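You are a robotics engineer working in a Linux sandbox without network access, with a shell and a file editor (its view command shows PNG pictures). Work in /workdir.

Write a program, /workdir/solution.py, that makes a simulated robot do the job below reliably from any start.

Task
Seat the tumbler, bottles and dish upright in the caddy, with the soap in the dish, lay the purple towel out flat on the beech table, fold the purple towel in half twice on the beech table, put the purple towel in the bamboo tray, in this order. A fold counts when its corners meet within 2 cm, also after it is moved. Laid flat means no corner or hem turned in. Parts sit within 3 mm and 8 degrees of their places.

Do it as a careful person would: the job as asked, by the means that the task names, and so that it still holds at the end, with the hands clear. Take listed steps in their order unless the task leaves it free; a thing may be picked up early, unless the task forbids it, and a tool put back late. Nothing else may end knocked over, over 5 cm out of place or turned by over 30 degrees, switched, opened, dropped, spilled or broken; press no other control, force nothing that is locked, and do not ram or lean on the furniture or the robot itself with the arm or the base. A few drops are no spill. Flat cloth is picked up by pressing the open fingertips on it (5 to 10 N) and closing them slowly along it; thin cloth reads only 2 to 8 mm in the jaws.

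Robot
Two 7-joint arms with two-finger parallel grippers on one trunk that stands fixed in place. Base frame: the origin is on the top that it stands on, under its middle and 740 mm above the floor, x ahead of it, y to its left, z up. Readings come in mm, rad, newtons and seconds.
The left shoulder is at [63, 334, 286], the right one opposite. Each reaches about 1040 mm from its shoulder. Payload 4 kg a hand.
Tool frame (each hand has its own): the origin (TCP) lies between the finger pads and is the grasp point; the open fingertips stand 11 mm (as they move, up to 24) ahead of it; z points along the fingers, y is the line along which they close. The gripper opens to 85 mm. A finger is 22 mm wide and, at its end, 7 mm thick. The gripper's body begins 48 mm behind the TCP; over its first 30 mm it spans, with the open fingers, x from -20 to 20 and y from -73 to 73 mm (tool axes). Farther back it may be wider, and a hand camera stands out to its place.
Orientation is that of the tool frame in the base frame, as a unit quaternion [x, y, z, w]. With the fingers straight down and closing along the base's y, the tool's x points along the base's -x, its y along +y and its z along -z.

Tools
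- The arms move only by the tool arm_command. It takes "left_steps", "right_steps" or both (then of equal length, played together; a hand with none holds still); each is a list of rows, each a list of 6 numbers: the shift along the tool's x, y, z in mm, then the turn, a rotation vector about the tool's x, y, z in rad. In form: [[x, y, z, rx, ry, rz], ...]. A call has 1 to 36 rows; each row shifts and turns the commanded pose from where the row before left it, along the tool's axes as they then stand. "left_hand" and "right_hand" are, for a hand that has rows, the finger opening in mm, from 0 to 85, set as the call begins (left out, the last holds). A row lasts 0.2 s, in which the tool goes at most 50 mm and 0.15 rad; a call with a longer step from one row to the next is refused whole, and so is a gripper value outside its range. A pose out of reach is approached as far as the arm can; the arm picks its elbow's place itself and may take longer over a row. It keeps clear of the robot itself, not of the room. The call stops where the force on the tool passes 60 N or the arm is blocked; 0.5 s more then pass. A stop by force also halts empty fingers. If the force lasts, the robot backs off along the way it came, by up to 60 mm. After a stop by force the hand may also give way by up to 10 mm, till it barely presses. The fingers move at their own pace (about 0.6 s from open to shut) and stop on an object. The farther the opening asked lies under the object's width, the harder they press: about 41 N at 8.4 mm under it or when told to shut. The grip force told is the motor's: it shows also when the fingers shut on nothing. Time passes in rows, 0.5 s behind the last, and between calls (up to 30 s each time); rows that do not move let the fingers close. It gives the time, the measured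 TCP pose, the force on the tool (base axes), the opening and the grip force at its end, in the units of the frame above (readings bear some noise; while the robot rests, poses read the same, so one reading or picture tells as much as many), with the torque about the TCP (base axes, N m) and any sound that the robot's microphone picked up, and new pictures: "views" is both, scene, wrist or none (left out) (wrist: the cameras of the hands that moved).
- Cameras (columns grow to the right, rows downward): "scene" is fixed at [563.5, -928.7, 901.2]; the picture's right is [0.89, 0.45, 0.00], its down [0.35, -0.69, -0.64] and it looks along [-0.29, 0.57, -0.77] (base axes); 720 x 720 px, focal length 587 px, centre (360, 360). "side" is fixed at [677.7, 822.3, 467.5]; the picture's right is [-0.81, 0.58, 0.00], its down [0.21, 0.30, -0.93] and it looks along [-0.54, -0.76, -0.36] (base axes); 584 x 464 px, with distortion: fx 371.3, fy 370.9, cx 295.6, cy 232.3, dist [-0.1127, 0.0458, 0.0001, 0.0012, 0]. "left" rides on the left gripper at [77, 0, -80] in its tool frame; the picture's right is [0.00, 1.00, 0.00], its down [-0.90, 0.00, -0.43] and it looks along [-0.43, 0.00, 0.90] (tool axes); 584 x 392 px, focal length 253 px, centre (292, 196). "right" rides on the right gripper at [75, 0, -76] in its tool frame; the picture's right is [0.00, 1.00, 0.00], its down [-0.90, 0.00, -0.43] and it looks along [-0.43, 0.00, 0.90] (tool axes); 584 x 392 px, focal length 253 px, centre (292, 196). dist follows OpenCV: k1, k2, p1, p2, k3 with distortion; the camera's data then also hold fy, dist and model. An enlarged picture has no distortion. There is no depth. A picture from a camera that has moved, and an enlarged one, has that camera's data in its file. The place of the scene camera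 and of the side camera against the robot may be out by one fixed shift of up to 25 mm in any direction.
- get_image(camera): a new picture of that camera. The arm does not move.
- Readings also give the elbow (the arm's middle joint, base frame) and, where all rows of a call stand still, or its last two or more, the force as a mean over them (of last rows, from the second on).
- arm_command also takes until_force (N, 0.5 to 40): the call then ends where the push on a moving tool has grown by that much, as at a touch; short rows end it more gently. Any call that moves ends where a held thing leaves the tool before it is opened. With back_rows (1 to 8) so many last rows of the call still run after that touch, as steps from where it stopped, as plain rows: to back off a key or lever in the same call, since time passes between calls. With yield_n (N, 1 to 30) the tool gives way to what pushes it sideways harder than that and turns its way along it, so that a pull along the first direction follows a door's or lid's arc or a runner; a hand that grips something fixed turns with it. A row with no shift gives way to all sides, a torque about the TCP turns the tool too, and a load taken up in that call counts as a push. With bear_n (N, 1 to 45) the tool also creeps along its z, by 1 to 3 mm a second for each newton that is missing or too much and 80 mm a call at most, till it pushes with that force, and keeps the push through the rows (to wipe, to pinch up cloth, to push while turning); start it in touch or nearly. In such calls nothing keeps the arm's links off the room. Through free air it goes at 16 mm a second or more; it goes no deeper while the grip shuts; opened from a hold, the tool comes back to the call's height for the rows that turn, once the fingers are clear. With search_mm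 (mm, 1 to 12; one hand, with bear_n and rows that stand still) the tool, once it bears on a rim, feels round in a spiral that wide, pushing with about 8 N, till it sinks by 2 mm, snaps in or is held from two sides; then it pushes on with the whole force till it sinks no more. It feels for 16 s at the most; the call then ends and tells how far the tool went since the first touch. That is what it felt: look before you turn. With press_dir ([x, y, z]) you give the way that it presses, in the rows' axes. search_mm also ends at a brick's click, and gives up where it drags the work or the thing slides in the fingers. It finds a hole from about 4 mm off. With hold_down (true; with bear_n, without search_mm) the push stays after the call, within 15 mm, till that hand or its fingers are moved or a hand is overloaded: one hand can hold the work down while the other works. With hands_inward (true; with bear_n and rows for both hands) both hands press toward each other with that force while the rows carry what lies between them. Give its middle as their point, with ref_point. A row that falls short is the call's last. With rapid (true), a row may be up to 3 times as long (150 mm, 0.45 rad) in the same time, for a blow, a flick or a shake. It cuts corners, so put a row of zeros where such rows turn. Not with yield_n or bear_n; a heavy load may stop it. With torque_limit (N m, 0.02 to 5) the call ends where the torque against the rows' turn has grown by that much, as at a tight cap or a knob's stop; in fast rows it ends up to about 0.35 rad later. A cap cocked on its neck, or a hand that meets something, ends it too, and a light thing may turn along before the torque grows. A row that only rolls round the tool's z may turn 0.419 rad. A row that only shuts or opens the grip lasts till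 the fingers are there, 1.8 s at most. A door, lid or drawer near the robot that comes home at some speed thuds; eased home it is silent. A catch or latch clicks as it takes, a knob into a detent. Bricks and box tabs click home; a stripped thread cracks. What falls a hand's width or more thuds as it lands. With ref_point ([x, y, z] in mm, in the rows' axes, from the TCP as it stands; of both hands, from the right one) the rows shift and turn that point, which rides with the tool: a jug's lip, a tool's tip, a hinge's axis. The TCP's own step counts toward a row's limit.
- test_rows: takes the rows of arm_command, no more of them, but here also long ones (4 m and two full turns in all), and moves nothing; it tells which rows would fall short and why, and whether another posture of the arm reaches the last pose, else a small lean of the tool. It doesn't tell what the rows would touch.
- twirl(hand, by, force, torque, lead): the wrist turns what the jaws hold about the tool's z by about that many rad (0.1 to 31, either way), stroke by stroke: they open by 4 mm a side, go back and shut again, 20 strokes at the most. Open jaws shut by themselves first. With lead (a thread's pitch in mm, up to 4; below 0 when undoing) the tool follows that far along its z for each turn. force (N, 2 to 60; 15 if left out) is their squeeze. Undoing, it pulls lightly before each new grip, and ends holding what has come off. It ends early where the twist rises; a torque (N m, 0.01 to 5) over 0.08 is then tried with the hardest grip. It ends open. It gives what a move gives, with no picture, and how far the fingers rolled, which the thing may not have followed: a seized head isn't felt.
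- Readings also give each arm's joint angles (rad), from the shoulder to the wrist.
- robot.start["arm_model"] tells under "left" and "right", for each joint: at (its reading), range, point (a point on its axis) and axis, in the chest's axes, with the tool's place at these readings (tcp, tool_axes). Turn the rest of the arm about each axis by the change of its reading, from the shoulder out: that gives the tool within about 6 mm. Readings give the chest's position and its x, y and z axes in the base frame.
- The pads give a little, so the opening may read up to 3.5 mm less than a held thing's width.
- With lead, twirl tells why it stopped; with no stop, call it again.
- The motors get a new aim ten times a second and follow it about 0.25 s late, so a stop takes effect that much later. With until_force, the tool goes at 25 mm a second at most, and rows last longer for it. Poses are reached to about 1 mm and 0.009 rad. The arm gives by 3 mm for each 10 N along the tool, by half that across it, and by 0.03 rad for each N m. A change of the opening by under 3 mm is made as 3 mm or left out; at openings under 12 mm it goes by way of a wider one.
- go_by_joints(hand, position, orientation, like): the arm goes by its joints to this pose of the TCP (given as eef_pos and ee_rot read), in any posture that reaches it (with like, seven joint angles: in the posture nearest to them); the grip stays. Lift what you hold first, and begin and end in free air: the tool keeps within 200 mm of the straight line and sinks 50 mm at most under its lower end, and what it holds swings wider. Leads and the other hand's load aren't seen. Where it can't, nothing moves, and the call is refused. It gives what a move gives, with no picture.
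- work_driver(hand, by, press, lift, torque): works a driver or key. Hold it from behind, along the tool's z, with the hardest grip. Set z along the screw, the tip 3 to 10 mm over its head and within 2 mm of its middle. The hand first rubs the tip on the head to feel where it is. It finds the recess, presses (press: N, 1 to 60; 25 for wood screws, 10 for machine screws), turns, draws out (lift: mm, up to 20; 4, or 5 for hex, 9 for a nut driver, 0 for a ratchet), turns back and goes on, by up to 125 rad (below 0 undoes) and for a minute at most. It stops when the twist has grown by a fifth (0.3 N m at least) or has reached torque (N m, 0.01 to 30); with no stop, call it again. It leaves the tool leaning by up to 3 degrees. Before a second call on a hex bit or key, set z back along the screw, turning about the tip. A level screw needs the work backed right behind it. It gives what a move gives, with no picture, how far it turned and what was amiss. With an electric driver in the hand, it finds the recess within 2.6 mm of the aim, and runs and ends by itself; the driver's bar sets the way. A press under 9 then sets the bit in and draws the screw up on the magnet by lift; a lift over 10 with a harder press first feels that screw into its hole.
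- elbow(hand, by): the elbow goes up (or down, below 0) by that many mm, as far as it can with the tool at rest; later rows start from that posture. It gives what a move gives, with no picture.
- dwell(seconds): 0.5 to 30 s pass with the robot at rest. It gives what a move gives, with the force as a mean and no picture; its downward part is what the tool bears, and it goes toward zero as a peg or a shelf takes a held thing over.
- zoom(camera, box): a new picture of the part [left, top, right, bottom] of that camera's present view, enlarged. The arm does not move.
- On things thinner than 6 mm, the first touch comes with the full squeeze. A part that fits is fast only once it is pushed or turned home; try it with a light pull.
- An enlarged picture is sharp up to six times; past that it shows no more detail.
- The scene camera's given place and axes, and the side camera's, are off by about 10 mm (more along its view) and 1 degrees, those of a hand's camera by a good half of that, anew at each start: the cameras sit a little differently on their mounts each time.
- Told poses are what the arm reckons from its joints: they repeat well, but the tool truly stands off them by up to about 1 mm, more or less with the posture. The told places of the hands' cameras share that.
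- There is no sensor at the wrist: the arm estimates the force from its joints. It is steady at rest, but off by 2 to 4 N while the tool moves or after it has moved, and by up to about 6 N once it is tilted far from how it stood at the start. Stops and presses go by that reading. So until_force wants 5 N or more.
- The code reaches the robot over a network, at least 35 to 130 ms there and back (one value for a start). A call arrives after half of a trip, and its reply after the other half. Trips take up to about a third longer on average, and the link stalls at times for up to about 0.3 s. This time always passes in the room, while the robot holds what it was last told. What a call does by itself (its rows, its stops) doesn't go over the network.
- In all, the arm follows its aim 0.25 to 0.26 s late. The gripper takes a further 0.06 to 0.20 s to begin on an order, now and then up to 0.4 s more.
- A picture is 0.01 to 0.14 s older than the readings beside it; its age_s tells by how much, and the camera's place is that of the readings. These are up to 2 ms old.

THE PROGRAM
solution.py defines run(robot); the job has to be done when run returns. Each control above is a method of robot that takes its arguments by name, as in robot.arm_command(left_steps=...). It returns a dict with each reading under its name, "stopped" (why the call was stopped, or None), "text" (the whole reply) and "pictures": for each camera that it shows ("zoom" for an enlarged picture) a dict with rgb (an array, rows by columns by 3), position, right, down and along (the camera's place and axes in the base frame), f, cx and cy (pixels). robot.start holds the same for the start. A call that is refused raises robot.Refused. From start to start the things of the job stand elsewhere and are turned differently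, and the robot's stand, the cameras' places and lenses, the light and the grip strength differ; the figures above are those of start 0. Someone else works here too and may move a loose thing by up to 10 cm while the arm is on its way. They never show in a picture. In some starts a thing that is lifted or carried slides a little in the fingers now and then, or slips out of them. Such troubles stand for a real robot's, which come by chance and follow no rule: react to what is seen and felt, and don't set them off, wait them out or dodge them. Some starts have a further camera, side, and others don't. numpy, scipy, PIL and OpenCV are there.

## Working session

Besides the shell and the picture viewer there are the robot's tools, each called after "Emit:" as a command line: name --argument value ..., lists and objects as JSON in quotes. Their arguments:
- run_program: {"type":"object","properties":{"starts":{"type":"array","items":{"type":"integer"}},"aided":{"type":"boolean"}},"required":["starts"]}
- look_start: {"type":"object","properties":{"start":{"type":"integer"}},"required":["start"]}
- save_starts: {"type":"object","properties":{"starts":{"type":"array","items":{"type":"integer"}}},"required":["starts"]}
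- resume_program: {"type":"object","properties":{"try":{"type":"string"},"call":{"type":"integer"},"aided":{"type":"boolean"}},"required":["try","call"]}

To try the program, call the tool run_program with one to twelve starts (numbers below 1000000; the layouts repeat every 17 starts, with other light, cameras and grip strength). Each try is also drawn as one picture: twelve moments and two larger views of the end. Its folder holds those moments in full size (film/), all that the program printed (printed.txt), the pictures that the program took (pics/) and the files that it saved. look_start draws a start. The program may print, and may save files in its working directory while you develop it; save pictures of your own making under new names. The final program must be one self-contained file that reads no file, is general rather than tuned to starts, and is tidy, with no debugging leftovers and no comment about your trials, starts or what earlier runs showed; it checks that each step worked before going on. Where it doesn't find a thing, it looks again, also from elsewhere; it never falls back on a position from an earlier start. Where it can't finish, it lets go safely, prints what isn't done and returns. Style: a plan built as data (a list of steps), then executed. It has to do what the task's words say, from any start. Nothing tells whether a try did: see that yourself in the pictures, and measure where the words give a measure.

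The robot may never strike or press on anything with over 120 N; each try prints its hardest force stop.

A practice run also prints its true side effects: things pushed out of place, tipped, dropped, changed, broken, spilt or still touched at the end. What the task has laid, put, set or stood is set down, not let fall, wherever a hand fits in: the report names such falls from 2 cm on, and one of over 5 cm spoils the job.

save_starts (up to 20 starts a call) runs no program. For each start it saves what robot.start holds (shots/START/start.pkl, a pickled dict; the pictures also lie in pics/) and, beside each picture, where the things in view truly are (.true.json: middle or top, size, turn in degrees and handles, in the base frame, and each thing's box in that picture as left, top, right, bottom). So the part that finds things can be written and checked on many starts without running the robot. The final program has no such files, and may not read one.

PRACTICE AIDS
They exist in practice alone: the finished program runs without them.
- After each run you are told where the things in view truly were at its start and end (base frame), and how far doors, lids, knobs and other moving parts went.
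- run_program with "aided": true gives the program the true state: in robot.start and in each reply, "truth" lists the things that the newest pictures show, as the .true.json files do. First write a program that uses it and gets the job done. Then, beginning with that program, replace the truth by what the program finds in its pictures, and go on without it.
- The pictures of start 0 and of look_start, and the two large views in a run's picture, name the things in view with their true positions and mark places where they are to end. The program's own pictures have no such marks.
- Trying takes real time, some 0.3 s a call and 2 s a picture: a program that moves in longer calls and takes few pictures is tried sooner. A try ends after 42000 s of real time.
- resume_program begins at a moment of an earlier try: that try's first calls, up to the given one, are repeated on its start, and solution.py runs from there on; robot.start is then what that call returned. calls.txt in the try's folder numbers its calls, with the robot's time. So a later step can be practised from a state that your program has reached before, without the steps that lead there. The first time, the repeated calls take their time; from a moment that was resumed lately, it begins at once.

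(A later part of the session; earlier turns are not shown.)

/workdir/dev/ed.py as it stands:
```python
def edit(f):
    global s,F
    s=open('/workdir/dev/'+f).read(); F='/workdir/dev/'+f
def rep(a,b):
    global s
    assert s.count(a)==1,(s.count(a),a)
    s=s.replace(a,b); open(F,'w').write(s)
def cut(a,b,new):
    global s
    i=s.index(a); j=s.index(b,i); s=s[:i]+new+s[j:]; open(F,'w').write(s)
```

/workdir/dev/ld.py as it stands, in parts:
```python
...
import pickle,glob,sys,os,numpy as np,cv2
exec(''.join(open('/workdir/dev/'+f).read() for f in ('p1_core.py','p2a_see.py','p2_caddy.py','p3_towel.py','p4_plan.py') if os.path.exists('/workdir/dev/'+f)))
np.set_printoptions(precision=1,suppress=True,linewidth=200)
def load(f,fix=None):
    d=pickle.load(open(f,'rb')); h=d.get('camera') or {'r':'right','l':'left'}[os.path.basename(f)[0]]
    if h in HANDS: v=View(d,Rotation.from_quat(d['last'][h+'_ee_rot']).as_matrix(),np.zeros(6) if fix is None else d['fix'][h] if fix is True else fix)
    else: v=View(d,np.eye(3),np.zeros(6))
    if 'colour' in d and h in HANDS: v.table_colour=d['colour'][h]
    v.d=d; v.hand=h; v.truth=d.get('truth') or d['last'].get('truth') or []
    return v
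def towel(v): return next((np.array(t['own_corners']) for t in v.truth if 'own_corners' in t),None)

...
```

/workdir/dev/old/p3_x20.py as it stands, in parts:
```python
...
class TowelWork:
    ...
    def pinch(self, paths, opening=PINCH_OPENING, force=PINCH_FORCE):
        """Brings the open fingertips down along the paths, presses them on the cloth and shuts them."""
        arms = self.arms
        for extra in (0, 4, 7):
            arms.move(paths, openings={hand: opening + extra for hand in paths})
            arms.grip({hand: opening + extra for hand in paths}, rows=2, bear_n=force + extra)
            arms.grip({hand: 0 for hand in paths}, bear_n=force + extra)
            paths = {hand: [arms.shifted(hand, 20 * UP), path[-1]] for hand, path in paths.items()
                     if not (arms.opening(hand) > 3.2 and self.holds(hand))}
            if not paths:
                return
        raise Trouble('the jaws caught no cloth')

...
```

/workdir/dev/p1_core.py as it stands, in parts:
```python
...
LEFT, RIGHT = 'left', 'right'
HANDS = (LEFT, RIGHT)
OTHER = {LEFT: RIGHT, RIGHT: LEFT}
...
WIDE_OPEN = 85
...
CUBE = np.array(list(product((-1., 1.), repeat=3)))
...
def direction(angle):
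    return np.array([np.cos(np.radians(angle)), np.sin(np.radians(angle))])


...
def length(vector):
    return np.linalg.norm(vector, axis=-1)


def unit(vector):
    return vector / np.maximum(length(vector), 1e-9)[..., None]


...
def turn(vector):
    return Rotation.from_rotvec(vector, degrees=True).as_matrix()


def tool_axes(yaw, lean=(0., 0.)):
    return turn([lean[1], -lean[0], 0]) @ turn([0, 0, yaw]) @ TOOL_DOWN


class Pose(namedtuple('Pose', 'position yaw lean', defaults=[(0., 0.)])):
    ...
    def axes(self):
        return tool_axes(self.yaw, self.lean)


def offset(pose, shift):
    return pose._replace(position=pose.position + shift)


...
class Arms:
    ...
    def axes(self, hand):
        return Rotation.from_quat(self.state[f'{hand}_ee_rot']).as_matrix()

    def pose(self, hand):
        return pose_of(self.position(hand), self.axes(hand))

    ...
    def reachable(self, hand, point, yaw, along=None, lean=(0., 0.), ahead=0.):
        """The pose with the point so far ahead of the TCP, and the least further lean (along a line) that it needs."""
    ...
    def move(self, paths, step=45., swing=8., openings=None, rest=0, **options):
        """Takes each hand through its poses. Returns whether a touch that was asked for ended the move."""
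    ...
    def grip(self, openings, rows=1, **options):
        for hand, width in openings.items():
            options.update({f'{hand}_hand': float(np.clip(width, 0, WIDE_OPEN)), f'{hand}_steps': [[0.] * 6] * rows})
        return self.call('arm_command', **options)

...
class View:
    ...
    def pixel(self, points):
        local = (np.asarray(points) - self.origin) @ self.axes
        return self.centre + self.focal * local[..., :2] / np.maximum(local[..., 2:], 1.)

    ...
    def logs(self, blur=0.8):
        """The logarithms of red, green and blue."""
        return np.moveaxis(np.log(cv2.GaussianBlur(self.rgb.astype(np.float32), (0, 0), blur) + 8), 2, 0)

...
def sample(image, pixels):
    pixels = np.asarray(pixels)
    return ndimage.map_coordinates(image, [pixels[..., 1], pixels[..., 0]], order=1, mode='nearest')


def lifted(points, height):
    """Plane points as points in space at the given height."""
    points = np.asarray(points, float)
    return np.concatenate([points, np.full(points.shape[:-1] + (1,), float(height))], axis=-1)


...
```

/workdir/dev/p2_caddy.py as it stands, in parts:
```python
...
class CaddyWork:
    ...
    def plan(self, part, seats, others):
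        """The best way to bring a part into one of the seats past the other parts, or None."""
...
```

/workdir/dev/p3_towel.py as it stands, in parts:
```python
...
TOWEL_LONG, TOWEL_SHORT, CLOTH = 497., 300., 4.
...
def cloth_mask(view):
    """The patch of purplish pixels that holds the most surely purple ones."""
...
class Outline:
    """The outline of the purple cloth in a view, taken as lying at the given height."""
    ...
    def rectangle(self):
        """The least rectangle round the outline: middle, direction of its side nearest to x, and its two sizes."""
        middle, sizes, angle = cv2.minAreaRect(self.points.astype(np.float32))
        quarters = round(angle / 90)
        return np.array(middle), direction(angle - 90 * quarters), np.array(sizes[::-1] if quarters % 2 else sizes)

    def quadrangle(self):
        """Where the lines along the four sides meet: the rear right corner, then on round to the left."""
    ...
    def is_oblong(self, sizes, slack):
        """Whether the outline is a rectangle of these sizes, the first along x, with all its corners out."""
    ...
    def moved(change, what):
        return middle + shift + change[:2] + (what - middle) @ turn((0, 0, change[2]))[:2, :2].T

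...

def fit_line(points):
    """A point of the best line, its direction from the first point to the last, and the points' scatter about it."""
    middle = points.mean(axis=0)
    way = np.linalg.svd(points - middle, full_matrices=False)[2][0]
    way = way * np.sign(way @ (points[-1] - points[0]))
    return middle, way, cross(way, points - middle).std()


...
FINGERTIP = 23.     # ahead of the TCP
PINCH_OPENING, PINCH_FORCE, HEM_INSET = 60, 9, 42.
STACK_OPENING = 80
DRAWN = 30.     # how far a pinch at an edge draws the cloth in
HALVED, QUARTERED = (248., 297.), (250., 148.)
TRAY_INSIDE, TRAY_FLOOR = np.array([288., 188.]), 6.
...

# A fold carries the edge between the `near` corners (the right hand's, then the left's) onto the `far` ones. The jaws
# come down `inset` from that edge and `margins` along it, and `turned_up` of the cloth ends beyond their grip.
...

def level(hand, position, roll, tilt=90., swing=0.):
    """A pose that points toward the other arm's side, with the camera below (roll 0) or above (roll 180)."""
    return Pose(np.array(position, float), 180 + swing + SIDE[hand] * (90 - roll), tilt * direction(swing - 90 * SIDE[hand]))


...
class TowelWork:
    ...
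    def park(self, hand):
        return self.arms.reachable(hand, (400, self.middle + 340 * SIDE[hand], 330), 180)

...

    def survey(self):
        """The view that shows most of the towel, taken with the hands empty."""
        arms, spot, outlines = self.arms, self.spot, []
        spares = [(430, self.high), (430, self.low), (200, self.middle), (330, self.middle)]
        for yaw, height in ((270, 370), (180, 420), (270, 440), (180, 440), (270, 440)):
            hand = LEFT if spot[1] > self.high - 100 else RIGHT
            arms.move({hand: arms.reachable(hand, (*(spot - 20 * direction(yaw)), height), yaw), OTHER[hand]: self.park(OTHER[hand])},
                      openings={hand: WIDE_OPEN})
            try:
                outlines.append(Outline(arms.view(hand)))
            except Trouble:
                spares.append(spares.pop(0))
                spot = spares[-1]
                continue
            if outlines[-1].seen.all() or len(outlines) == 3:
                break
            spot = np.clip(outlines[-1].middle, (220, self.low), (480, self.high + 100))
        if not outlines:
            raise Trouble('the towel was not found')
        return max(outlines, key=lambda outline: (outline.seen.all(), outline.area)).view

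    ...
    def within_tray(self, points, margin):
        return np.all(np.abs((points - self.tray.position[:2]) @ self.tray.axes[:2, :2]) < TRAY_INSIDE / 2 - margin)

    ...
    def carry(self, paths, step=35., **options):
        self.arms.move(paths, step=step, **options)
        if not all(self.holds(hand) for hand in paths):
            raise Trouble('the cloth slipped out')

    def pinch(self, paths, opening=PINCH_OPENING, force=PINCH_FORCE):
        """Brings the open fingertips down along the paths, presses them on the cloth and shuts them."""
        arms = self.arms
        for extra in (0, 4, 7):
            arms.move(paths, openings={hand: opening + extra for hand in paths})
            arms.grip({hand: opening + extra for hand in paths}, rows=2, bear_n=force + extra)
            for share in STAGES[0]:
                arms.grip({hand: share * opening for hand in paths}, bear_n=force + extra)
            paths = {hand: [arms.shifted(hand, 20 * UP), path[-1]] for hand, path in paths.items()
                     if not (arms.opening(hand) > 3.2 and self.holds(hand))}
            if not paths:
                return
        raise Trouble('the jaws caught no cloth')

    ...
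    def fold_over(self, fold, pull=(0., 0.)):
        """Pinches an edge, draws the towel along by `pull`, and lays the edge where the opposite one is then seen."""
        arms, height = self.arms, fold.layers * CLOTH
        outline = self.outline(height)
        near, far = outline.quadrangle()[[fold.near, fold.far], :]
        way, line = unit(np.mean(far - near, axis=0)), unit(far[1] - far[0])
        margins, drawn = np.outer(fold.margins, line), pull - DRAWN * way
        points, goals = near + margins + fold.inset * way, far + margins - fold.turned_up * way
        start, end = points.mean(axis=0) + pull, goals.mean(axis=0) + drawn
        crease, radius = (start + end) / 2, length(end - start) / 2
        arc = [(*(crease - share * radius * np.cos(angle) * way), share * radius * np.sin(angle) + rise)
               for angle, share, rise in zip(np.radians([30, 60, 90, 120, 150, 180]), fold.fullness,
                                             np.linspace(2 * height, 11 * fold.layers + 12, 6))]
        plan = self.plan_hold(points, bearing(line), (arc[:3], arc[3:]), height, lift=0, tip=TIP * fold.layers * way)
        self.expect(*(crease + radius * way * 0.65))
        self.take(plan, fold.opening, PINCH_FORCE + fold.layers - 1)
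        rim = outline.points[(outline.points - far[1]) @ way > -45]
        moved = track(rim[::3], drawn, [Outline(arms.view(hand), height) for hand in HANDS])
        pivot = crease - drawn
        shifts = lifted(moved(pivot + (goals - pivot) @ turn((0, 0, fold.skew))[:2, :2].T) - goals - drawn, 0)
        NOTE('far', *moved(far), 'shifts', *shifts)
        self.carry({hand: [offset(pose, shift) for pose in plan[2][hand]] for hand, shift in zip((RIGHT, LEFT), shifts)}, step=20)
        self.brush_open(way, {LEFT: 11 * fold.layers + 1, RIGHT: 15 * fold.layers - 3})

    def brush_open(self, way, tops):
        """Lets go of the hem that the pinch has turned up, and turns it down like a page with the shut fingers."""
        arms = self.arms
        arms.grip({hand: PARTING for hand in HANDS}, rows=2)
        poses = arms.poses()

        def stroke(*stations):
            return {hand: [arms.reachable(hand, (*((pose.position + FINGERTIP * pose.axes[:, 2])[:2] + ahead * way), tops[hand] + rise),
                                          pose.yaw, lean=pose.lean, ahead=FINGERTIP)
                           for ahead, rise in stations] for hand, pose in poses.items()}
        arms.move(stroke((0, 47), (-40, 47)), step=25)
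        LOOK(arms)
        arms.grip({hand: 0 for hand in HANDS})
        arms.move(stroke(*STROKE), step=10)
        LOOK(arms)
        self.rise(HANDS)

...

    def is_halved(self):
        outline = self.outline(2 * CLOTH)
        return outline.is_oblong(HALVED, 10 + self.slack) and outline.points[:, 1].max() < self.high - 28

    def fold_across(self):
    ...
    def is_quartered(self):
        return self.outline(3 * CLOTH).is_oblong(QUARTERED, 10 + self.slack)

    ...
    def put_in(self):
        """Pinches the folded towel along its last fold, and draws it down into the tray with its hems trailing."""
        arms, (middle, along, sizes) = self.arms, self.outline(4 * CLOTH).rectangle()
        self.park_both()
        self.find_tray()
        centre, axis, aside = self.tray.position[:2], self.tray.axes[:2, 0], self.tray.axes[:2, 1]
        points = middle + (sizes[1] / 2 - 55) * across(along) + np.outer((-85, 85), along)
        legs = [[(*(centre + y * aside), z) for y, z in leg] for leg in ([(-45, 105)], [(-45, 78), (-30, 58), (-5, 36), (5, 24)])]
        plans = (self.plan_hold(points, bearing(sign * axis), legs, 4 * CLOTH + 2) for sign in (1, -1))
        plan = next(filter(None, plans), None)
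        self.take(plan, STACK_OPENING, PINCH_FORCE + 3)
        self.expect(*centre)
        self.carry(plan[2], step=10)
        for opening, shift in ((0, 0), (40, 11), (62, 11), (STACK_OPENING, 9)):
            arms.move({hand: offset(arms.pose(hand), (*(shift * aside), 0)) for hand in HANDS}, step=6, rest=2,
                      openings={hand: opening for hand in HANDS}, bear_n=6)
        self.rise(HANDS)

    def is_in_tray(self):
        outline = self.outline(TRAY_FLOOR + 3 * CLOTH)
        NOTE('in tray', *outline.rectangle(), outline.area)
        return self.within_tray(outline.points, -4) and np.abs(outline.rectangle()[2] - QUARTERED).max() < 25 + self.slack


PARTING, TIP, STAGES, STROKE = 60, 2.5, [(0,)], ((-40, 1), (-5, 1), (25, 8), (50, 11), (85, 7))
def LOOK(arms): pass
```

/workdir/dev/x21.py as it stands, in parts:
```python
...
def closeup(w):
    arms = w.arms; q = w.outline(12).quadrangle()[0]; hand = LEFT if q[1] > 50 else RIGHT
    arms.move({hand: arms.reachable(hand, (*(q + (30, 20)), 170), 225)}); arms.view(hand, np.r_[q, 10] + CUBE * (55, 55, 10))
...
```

View /tmp/m.png

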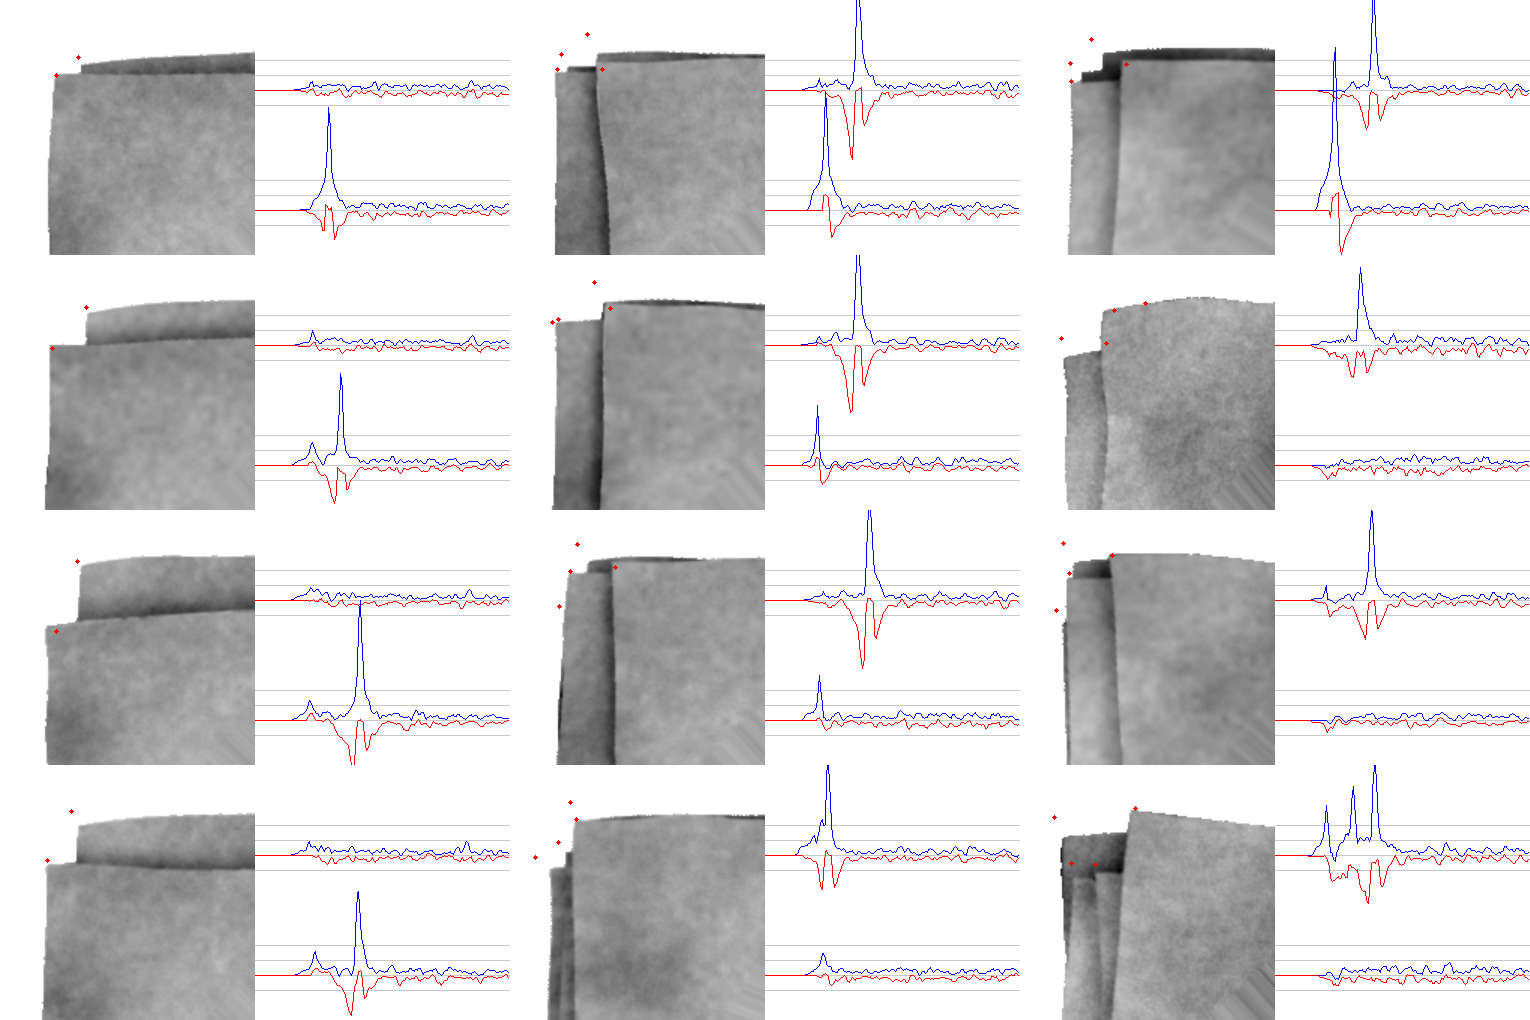

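```bash
cd /workdir; cat > /tmp/e1.py <<'E'
exec(open('/workdir/dev/ed.py').read()); edit('p3_towel.py')
rep('''def fit_line(points):''','''def corner_spread(view, corner, sides, height):
    """How far apart the corners of a folded cloth's layers lie, as far as they show in a close view from above.
    The top layer's edges are the innermost sharp steps in the shading; the other layers show as tips of the outline."""
    scale, slants = np.arange(-20, 80, 0.5), np.arange(-0.3, 0.31, 0.02)
    grid = np.stack(np.meshgrid(scale, scale, indexing='ij'), axis=-1)
    pixels = view.pixel(lifted(corner + grid @ sides, height))
    cloth, shade = sample(cloth_mask(view).astype(float), pixels) > 0.5, sample(view.logs(0.6).mean(axis=0), pixels)
    shade[~ndimage.binary_erosion(cloth, iterations=2, border_value=1)] = np.median(shade[cloth]) - 0.6
    rows, edges = np.flatnonzero(np.abs(scale - 35) < 18), []
    for image in (shade.T, shade):
        steps = ndimage.gaussian_filter(image, 1.4, order=(0, 1)) - ndimage.gaussian_filter(image, (1.4, 4), order=(0, 1))
        lines = np.arange(len(scale))[:, None, None] + slants[:, None] * (rows - rows.mean())
        strength = np.abs(sample(steps, np.stack(np.broadcast_arrays(lines, rows), axis=-1)).mean(axis=-1))
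        first = max(np.flatnonzero(strength.max(axis=1) > 0.011).max() - 10, 0)
        line, slant = np.unravel_index(strength[first:].argmax(), strength[first:].shape)
        edges.append((scale[first + line] - 35 * slants[slant], slants[slant]))
    (a, slant_a), (b, slant_b) = edges
    tips = [grid[cloth][np.argmin(grid[cloth] @ direction(angle))] for angle in range(20, 71, 10)]
    points = np.vstack([np.linalg.solve([[1, -slant_a], [-slant_b, 1]], [a, b]), *tips])
    NOTE('spread', points[0], np.unique(points[1:], axis=0).tolist())
    return length(points[:, None] - points).max()


def fit_line(points):''')
cut('# A fold carries the edge','def level(','''# A fold carries the edge between the `near` corners (the right hand's, then the left's) over onto the `far` ones. The
# hands pinch at `grips` and let go at `aims`, each given as (inward from its corner, along the edge toward the left hand).
# `fullness` shapes their arc. The outer layer of the second fold has the longer way round and falls short; the first
# fold is laid a little askew, which shares that out between the upper and the lower half of the stack.
Fold = namedtuple('Fold', 'layers near far opening grips aims fullness')
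FIRST_FOLD = Fold(1, (1, 2), (0, 3), 60, ((22, 16), (22, -16)), ((65, 7), (54, -21)), (0.96, 0.85, 0.9, 0.8, 0.8, 1))
SECOND_FOLD = Fold(2, (2, 3), (1, 0), STACK_OPENING, ((28, 28), (28, -16)), ((77, 34), (77, -11)), (0.96, 0.92, 0.9, 0.93, 0.97, 1))


''')
rep('''        margins, drawn = np.outer(fold.margins, line), pull - DRAWN * way
        points, goals = near + margins + fold.inset * way, far + margins - fold.turned_up * way
''','''        points, goals, drawn = near + np.dot(fold.grips, (way, line)), far + np.dot(fold.aims, (-way, line)), pull - DRAWN * way
''')
rep('''        pivot = crease - drawn
        shifts = lifted(moved(pivot + (goals - pivot) @ turn((0, 0, fold.skew))[:2, :2].T) - goals - drawn, 0)
        NOTE('far', *moved(far), 'shifts', *shifts)
        self.carry({hand: [offset(pose, shift) for pose in plan[2][hand]] for hand, shift in zip((RIGHT, LEFT), shifts)}, step=20)
''','''        shifts = {hand: np.r_[goal - fingertip(plan[2][hand][-1])[:2], 0] for hand, goal in zip((RIGHT, LEFT), moved(goals))}
        NOTE('far', *moved(far), 'shifts', *shifts.values())
        self.carry({hand: [offset(pose, shifts[hand]) for pose in plan[2][hand]] for hand in HANDS}, step=20)
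''')
rep('tip=TIP * fold.layers * way','tip=2.5 * fold.layers * way')
rep('''def level(hand,''','''def fingertip(pose):
    return pose.position + FINGERTIP * pose.axes[:, 2]


def level(hand,''')
rep("arms.grip({hand: PARTING for hand in HANDS}, rows=2)","arms.grip({hand: PINCH_OPENING for hand in HANDS}, rows=2)")
rep("(*((pose.position + FINGERTIP * pose.axes[:, 2])[:2] + ahead * way), tops[hand] + rise),\n                                          pose.yaw,","(*(fingertip(pose)[:2] + ahead * way), tops[hand] + rise), pose.yaw,\n                                         ")
rep("stroke((0, 47), (-40, 47))","stroke((0, 47), (-33, 47))")
rep("stroke(*STROKE)","stroke((-33, 1), (-5, 1), (25, 8), (50, 11), (85, 7))")
rep('''            for share in STAGES[0]:
                arms.grip({hand: share * opening for hand in paths}, bear_n=force + extra)
''','''            arms.grip({hand: 0 for hand in paths}, bear_n=force + extra)
''')
rep('''

PARTING, TIP, STAGES, STROKE = 60, 2.5, [(0,)], ((-40, 1), (-5, 1), (25, 8), (50, 11), (85, 7))
def LOOK(arms): pass
''','')
rep('''    def is_halved(self):
        outline = self.outline(2 * CLOTH)
        return outline.is_oblong(HALVED, 10 + self.slack) and outline.points[:, 1].max() < self.high - 28
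''','''    def corners_meet(self, index, height):
        """Looks straight down on a corner of the folded towel, numbered as in its quadrangle."""
        arms, corners = self.arms, self.outline(height).quadrangle()
        corner, sides = corners[index], unit(corners[[(index + 1) % 4, index - 1]] - corners[index])
        hand, lean = self.onlooker(corners.mean(axis=0)), np.array([0., 12.])
        place = np.r_[corner, 330] - tool_axes(270, lean) @ arms.lenses[hand].origin
        arms.move({hand: arms.reachable(hand, place, 270, lean=lean), OTHER[hand]: self.park(OTHER[hand])},
                  openings={hand: WIDE_OPEN}, rest=1)
        view = arms.view(hand, lifted(corner + (30 + 50 * CUBE[:, :2]) @ sides, height))
        spread = corner_spread(view, corner, sides, height)
        NOTE('corner', index, corner, spread)
        return spread < CORNERS_APART + self.slack

    def is_halved(self):
        outline = self.outline(2 * CLOTH)
        return (outline.is_oblong(HALVED, 16 + self.slack) and outline.points[:, 1].max() < self.high - 28
                and all(self.corners_meet(index, 2 * CLOTH) for index in (0, 3)))
''')
rep("return self.outline(3 * CLOTH).is_oblong(QUARTERED, 10 + self.slack)","return self.outline(3 * CLOTH).is_oblong(QUARTERED, 15 + self.slack) and self.corners_meet(0, 4 * CLOTH)")
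rep("HALVED, QUARTERED = (248., 297.), (250., 148.)","HALVED, QUARTERED = (247., 300.), (249., 153.)\nCORNERS_APART = 18.5")
rep('''            hand = LEFT if spot[1] > self.high - 100 else RIGHT
''','''            hand = self.onlooker(spot)
''')
rep('''    def survey(self):''','''    def onlooker(self, spot):
        return LEFT if spot[1] > self.high - 100 else RIGHT

    def survey(self):''')
rep("([(-45, 105)], [(-45, 78), (-30, 58), (-5, 36), (5, 24)])","([(-62, 105)], [(-56, 78), (-36, 56), (-8, 36), (7, 23)])")
rep('''        for opening, shift in ((0, 0), (40, 11), (62, 11), (STACK_OPENING, 9)):
            arms.move({hand: offset(arms.pose(hand), (*(shift * aside), 0)) for hand in HANDS}, step=6, rest=2,
                      openings={hand: opening for hand in HANDS}, bear_n=6)
''','''        for opening, shift, drop in ((0, 0, 0), (40, 11, 2), (60, 10, 4), (STACK_OPENING, 9, 7)):   # draws out what was pinched up
            arms.move({hand: offset(arms.pose(hand), (*(shift * aside), -drop)) for hand in HANDS}, step=6, rest=2,
                      openings={hand: opening for hand in HANDS}, bear_n=PINCH_FORCE + 4)
''')
rep('''        return self.within_tray(outline.points, -4) and np.abs(outline.rectangle()[2] - QUARTERED).max() < 25 + self.slack
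''','''        return (self.within_tray(outline.points, -4) and np.abs(outline.rectangle()[2] - QUARTERED).max() < 25 + self.slack
                and self.corners_meet(0, TRAY_FLOOR + 4 * CLOTH))
''')
E
python3 /tmp/e1.py; tail -5 dev/p3_towel.py; cd runs; cat > /tmp/cg2.py <<'E'
exec(open('/workdir/dev/ld.py').read())
def NOTE(*a): print('   ',*a)
for n,f in enumerate([f for r in ('0','11','3','8') for f in sorted(glob.glob(f'021_start{r}/*closeup.pkl'))]):
    v=load(f,True); h=(8,16,22)[n%3]
    prev=[g for g in sorted(glob.glob(os.path.dirname(f)+'/*survey.pkl')) if g<f][-1]
    q=Outline(load(prev,True),h).quadrangle(); c=q[0]; sides=unit(q[[1,3]]-c)
    t=towel(v)[:,:2]; t=t[length(t-c)<60]
    print(f,round(corner_spread(v,c,sides,h),1),'true',length(t[:,None]-t).max().round(1))
E
python3 /tmp/cg2.py
```

```text
    def is_in_tray(self):
        outline = self.outline(TRAY_FLOOR + 3 * CLOTH)
        NOTE('in tray', *outline.rectangle(), outline.area)
        return (self.within_tray(outline.points, -4) and np.abs(outline.rectangle()[2] - QUARTERED).max() < 25 + self.slack
                and self.corners_meet(0, TRAY_FLOOR + 4 * CLOTH))
    spread [7.4 4.2] [[6.0, 13.0], [9.5, 3.5]]
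021_start0/107_folds_closeup.pkl 10.1 true 9.2
    spread [ 3.  12.2] [[2.0, 16.0], [9.0, 0.5]]
021_start0/128_folds_closeup.pkl 17.0 true 15.0
    spread [ 5.  19.2] [[2.5, 13.0], [13.5, 1.5]]
021_start0/150_folds_closeup.pkl 19.6 true 19.0
    spread [15.5  2. ] [[4.0, 14.5], [15.0, 1.5]]
021_start11/106_folds_closeup.pkl 17.0 true 17.2
    spread [ 1.  16.5] [[0.5, 17.0], [7.0, 1.0], [7.5, 0.5]]
021_start11/127_folds_closeup.pkl 17.9 true 19.9
    spread [ 3.8 11.6] [[3.0, 14.0], [3.5, 13.0], [19.5, 0.0]]
021_start11/149_folds_closeup.pkl 21.6 true 30.0
    spread [22.   1.5] [[2.5, 14.0], [3.5, 12.0], [24.5, 0.0]]
021_start3/112_folds_closeup.pkl 26.1 true 24.0
    spread [ 1.5 20.5] [[1.5, 12.0], [6.0, 5.0]]
021_start3/137_folds_closeup.pkl 16.1 true 22.8
    spread [ 0.1 16.1] [[2.0, 3.5], [2.5, 3.0], [8.0, 0.5]]
021_start3/163_folds_closeup.pkl 17.5 true 27.0
    spread [17.  1.] [[5.0, 11.0], [19.0, 0.0]]
021_start8/144_folds_closeup.pkl 17.8 true 17.9
    spread [3.2 4.7] [[3.0, 7.0], [3.5, 6.5], [20.5, -2.0]]
021_start8/169_folds_closeup.pkl 19.7 true 21.4
    spread [ 1.1 20.5] [[0.0, 22.5], [9.0, -0.5], [10.0, -1.0]]
021_start8/195_folds_closeup.pkl 25.5 true 28.3
```

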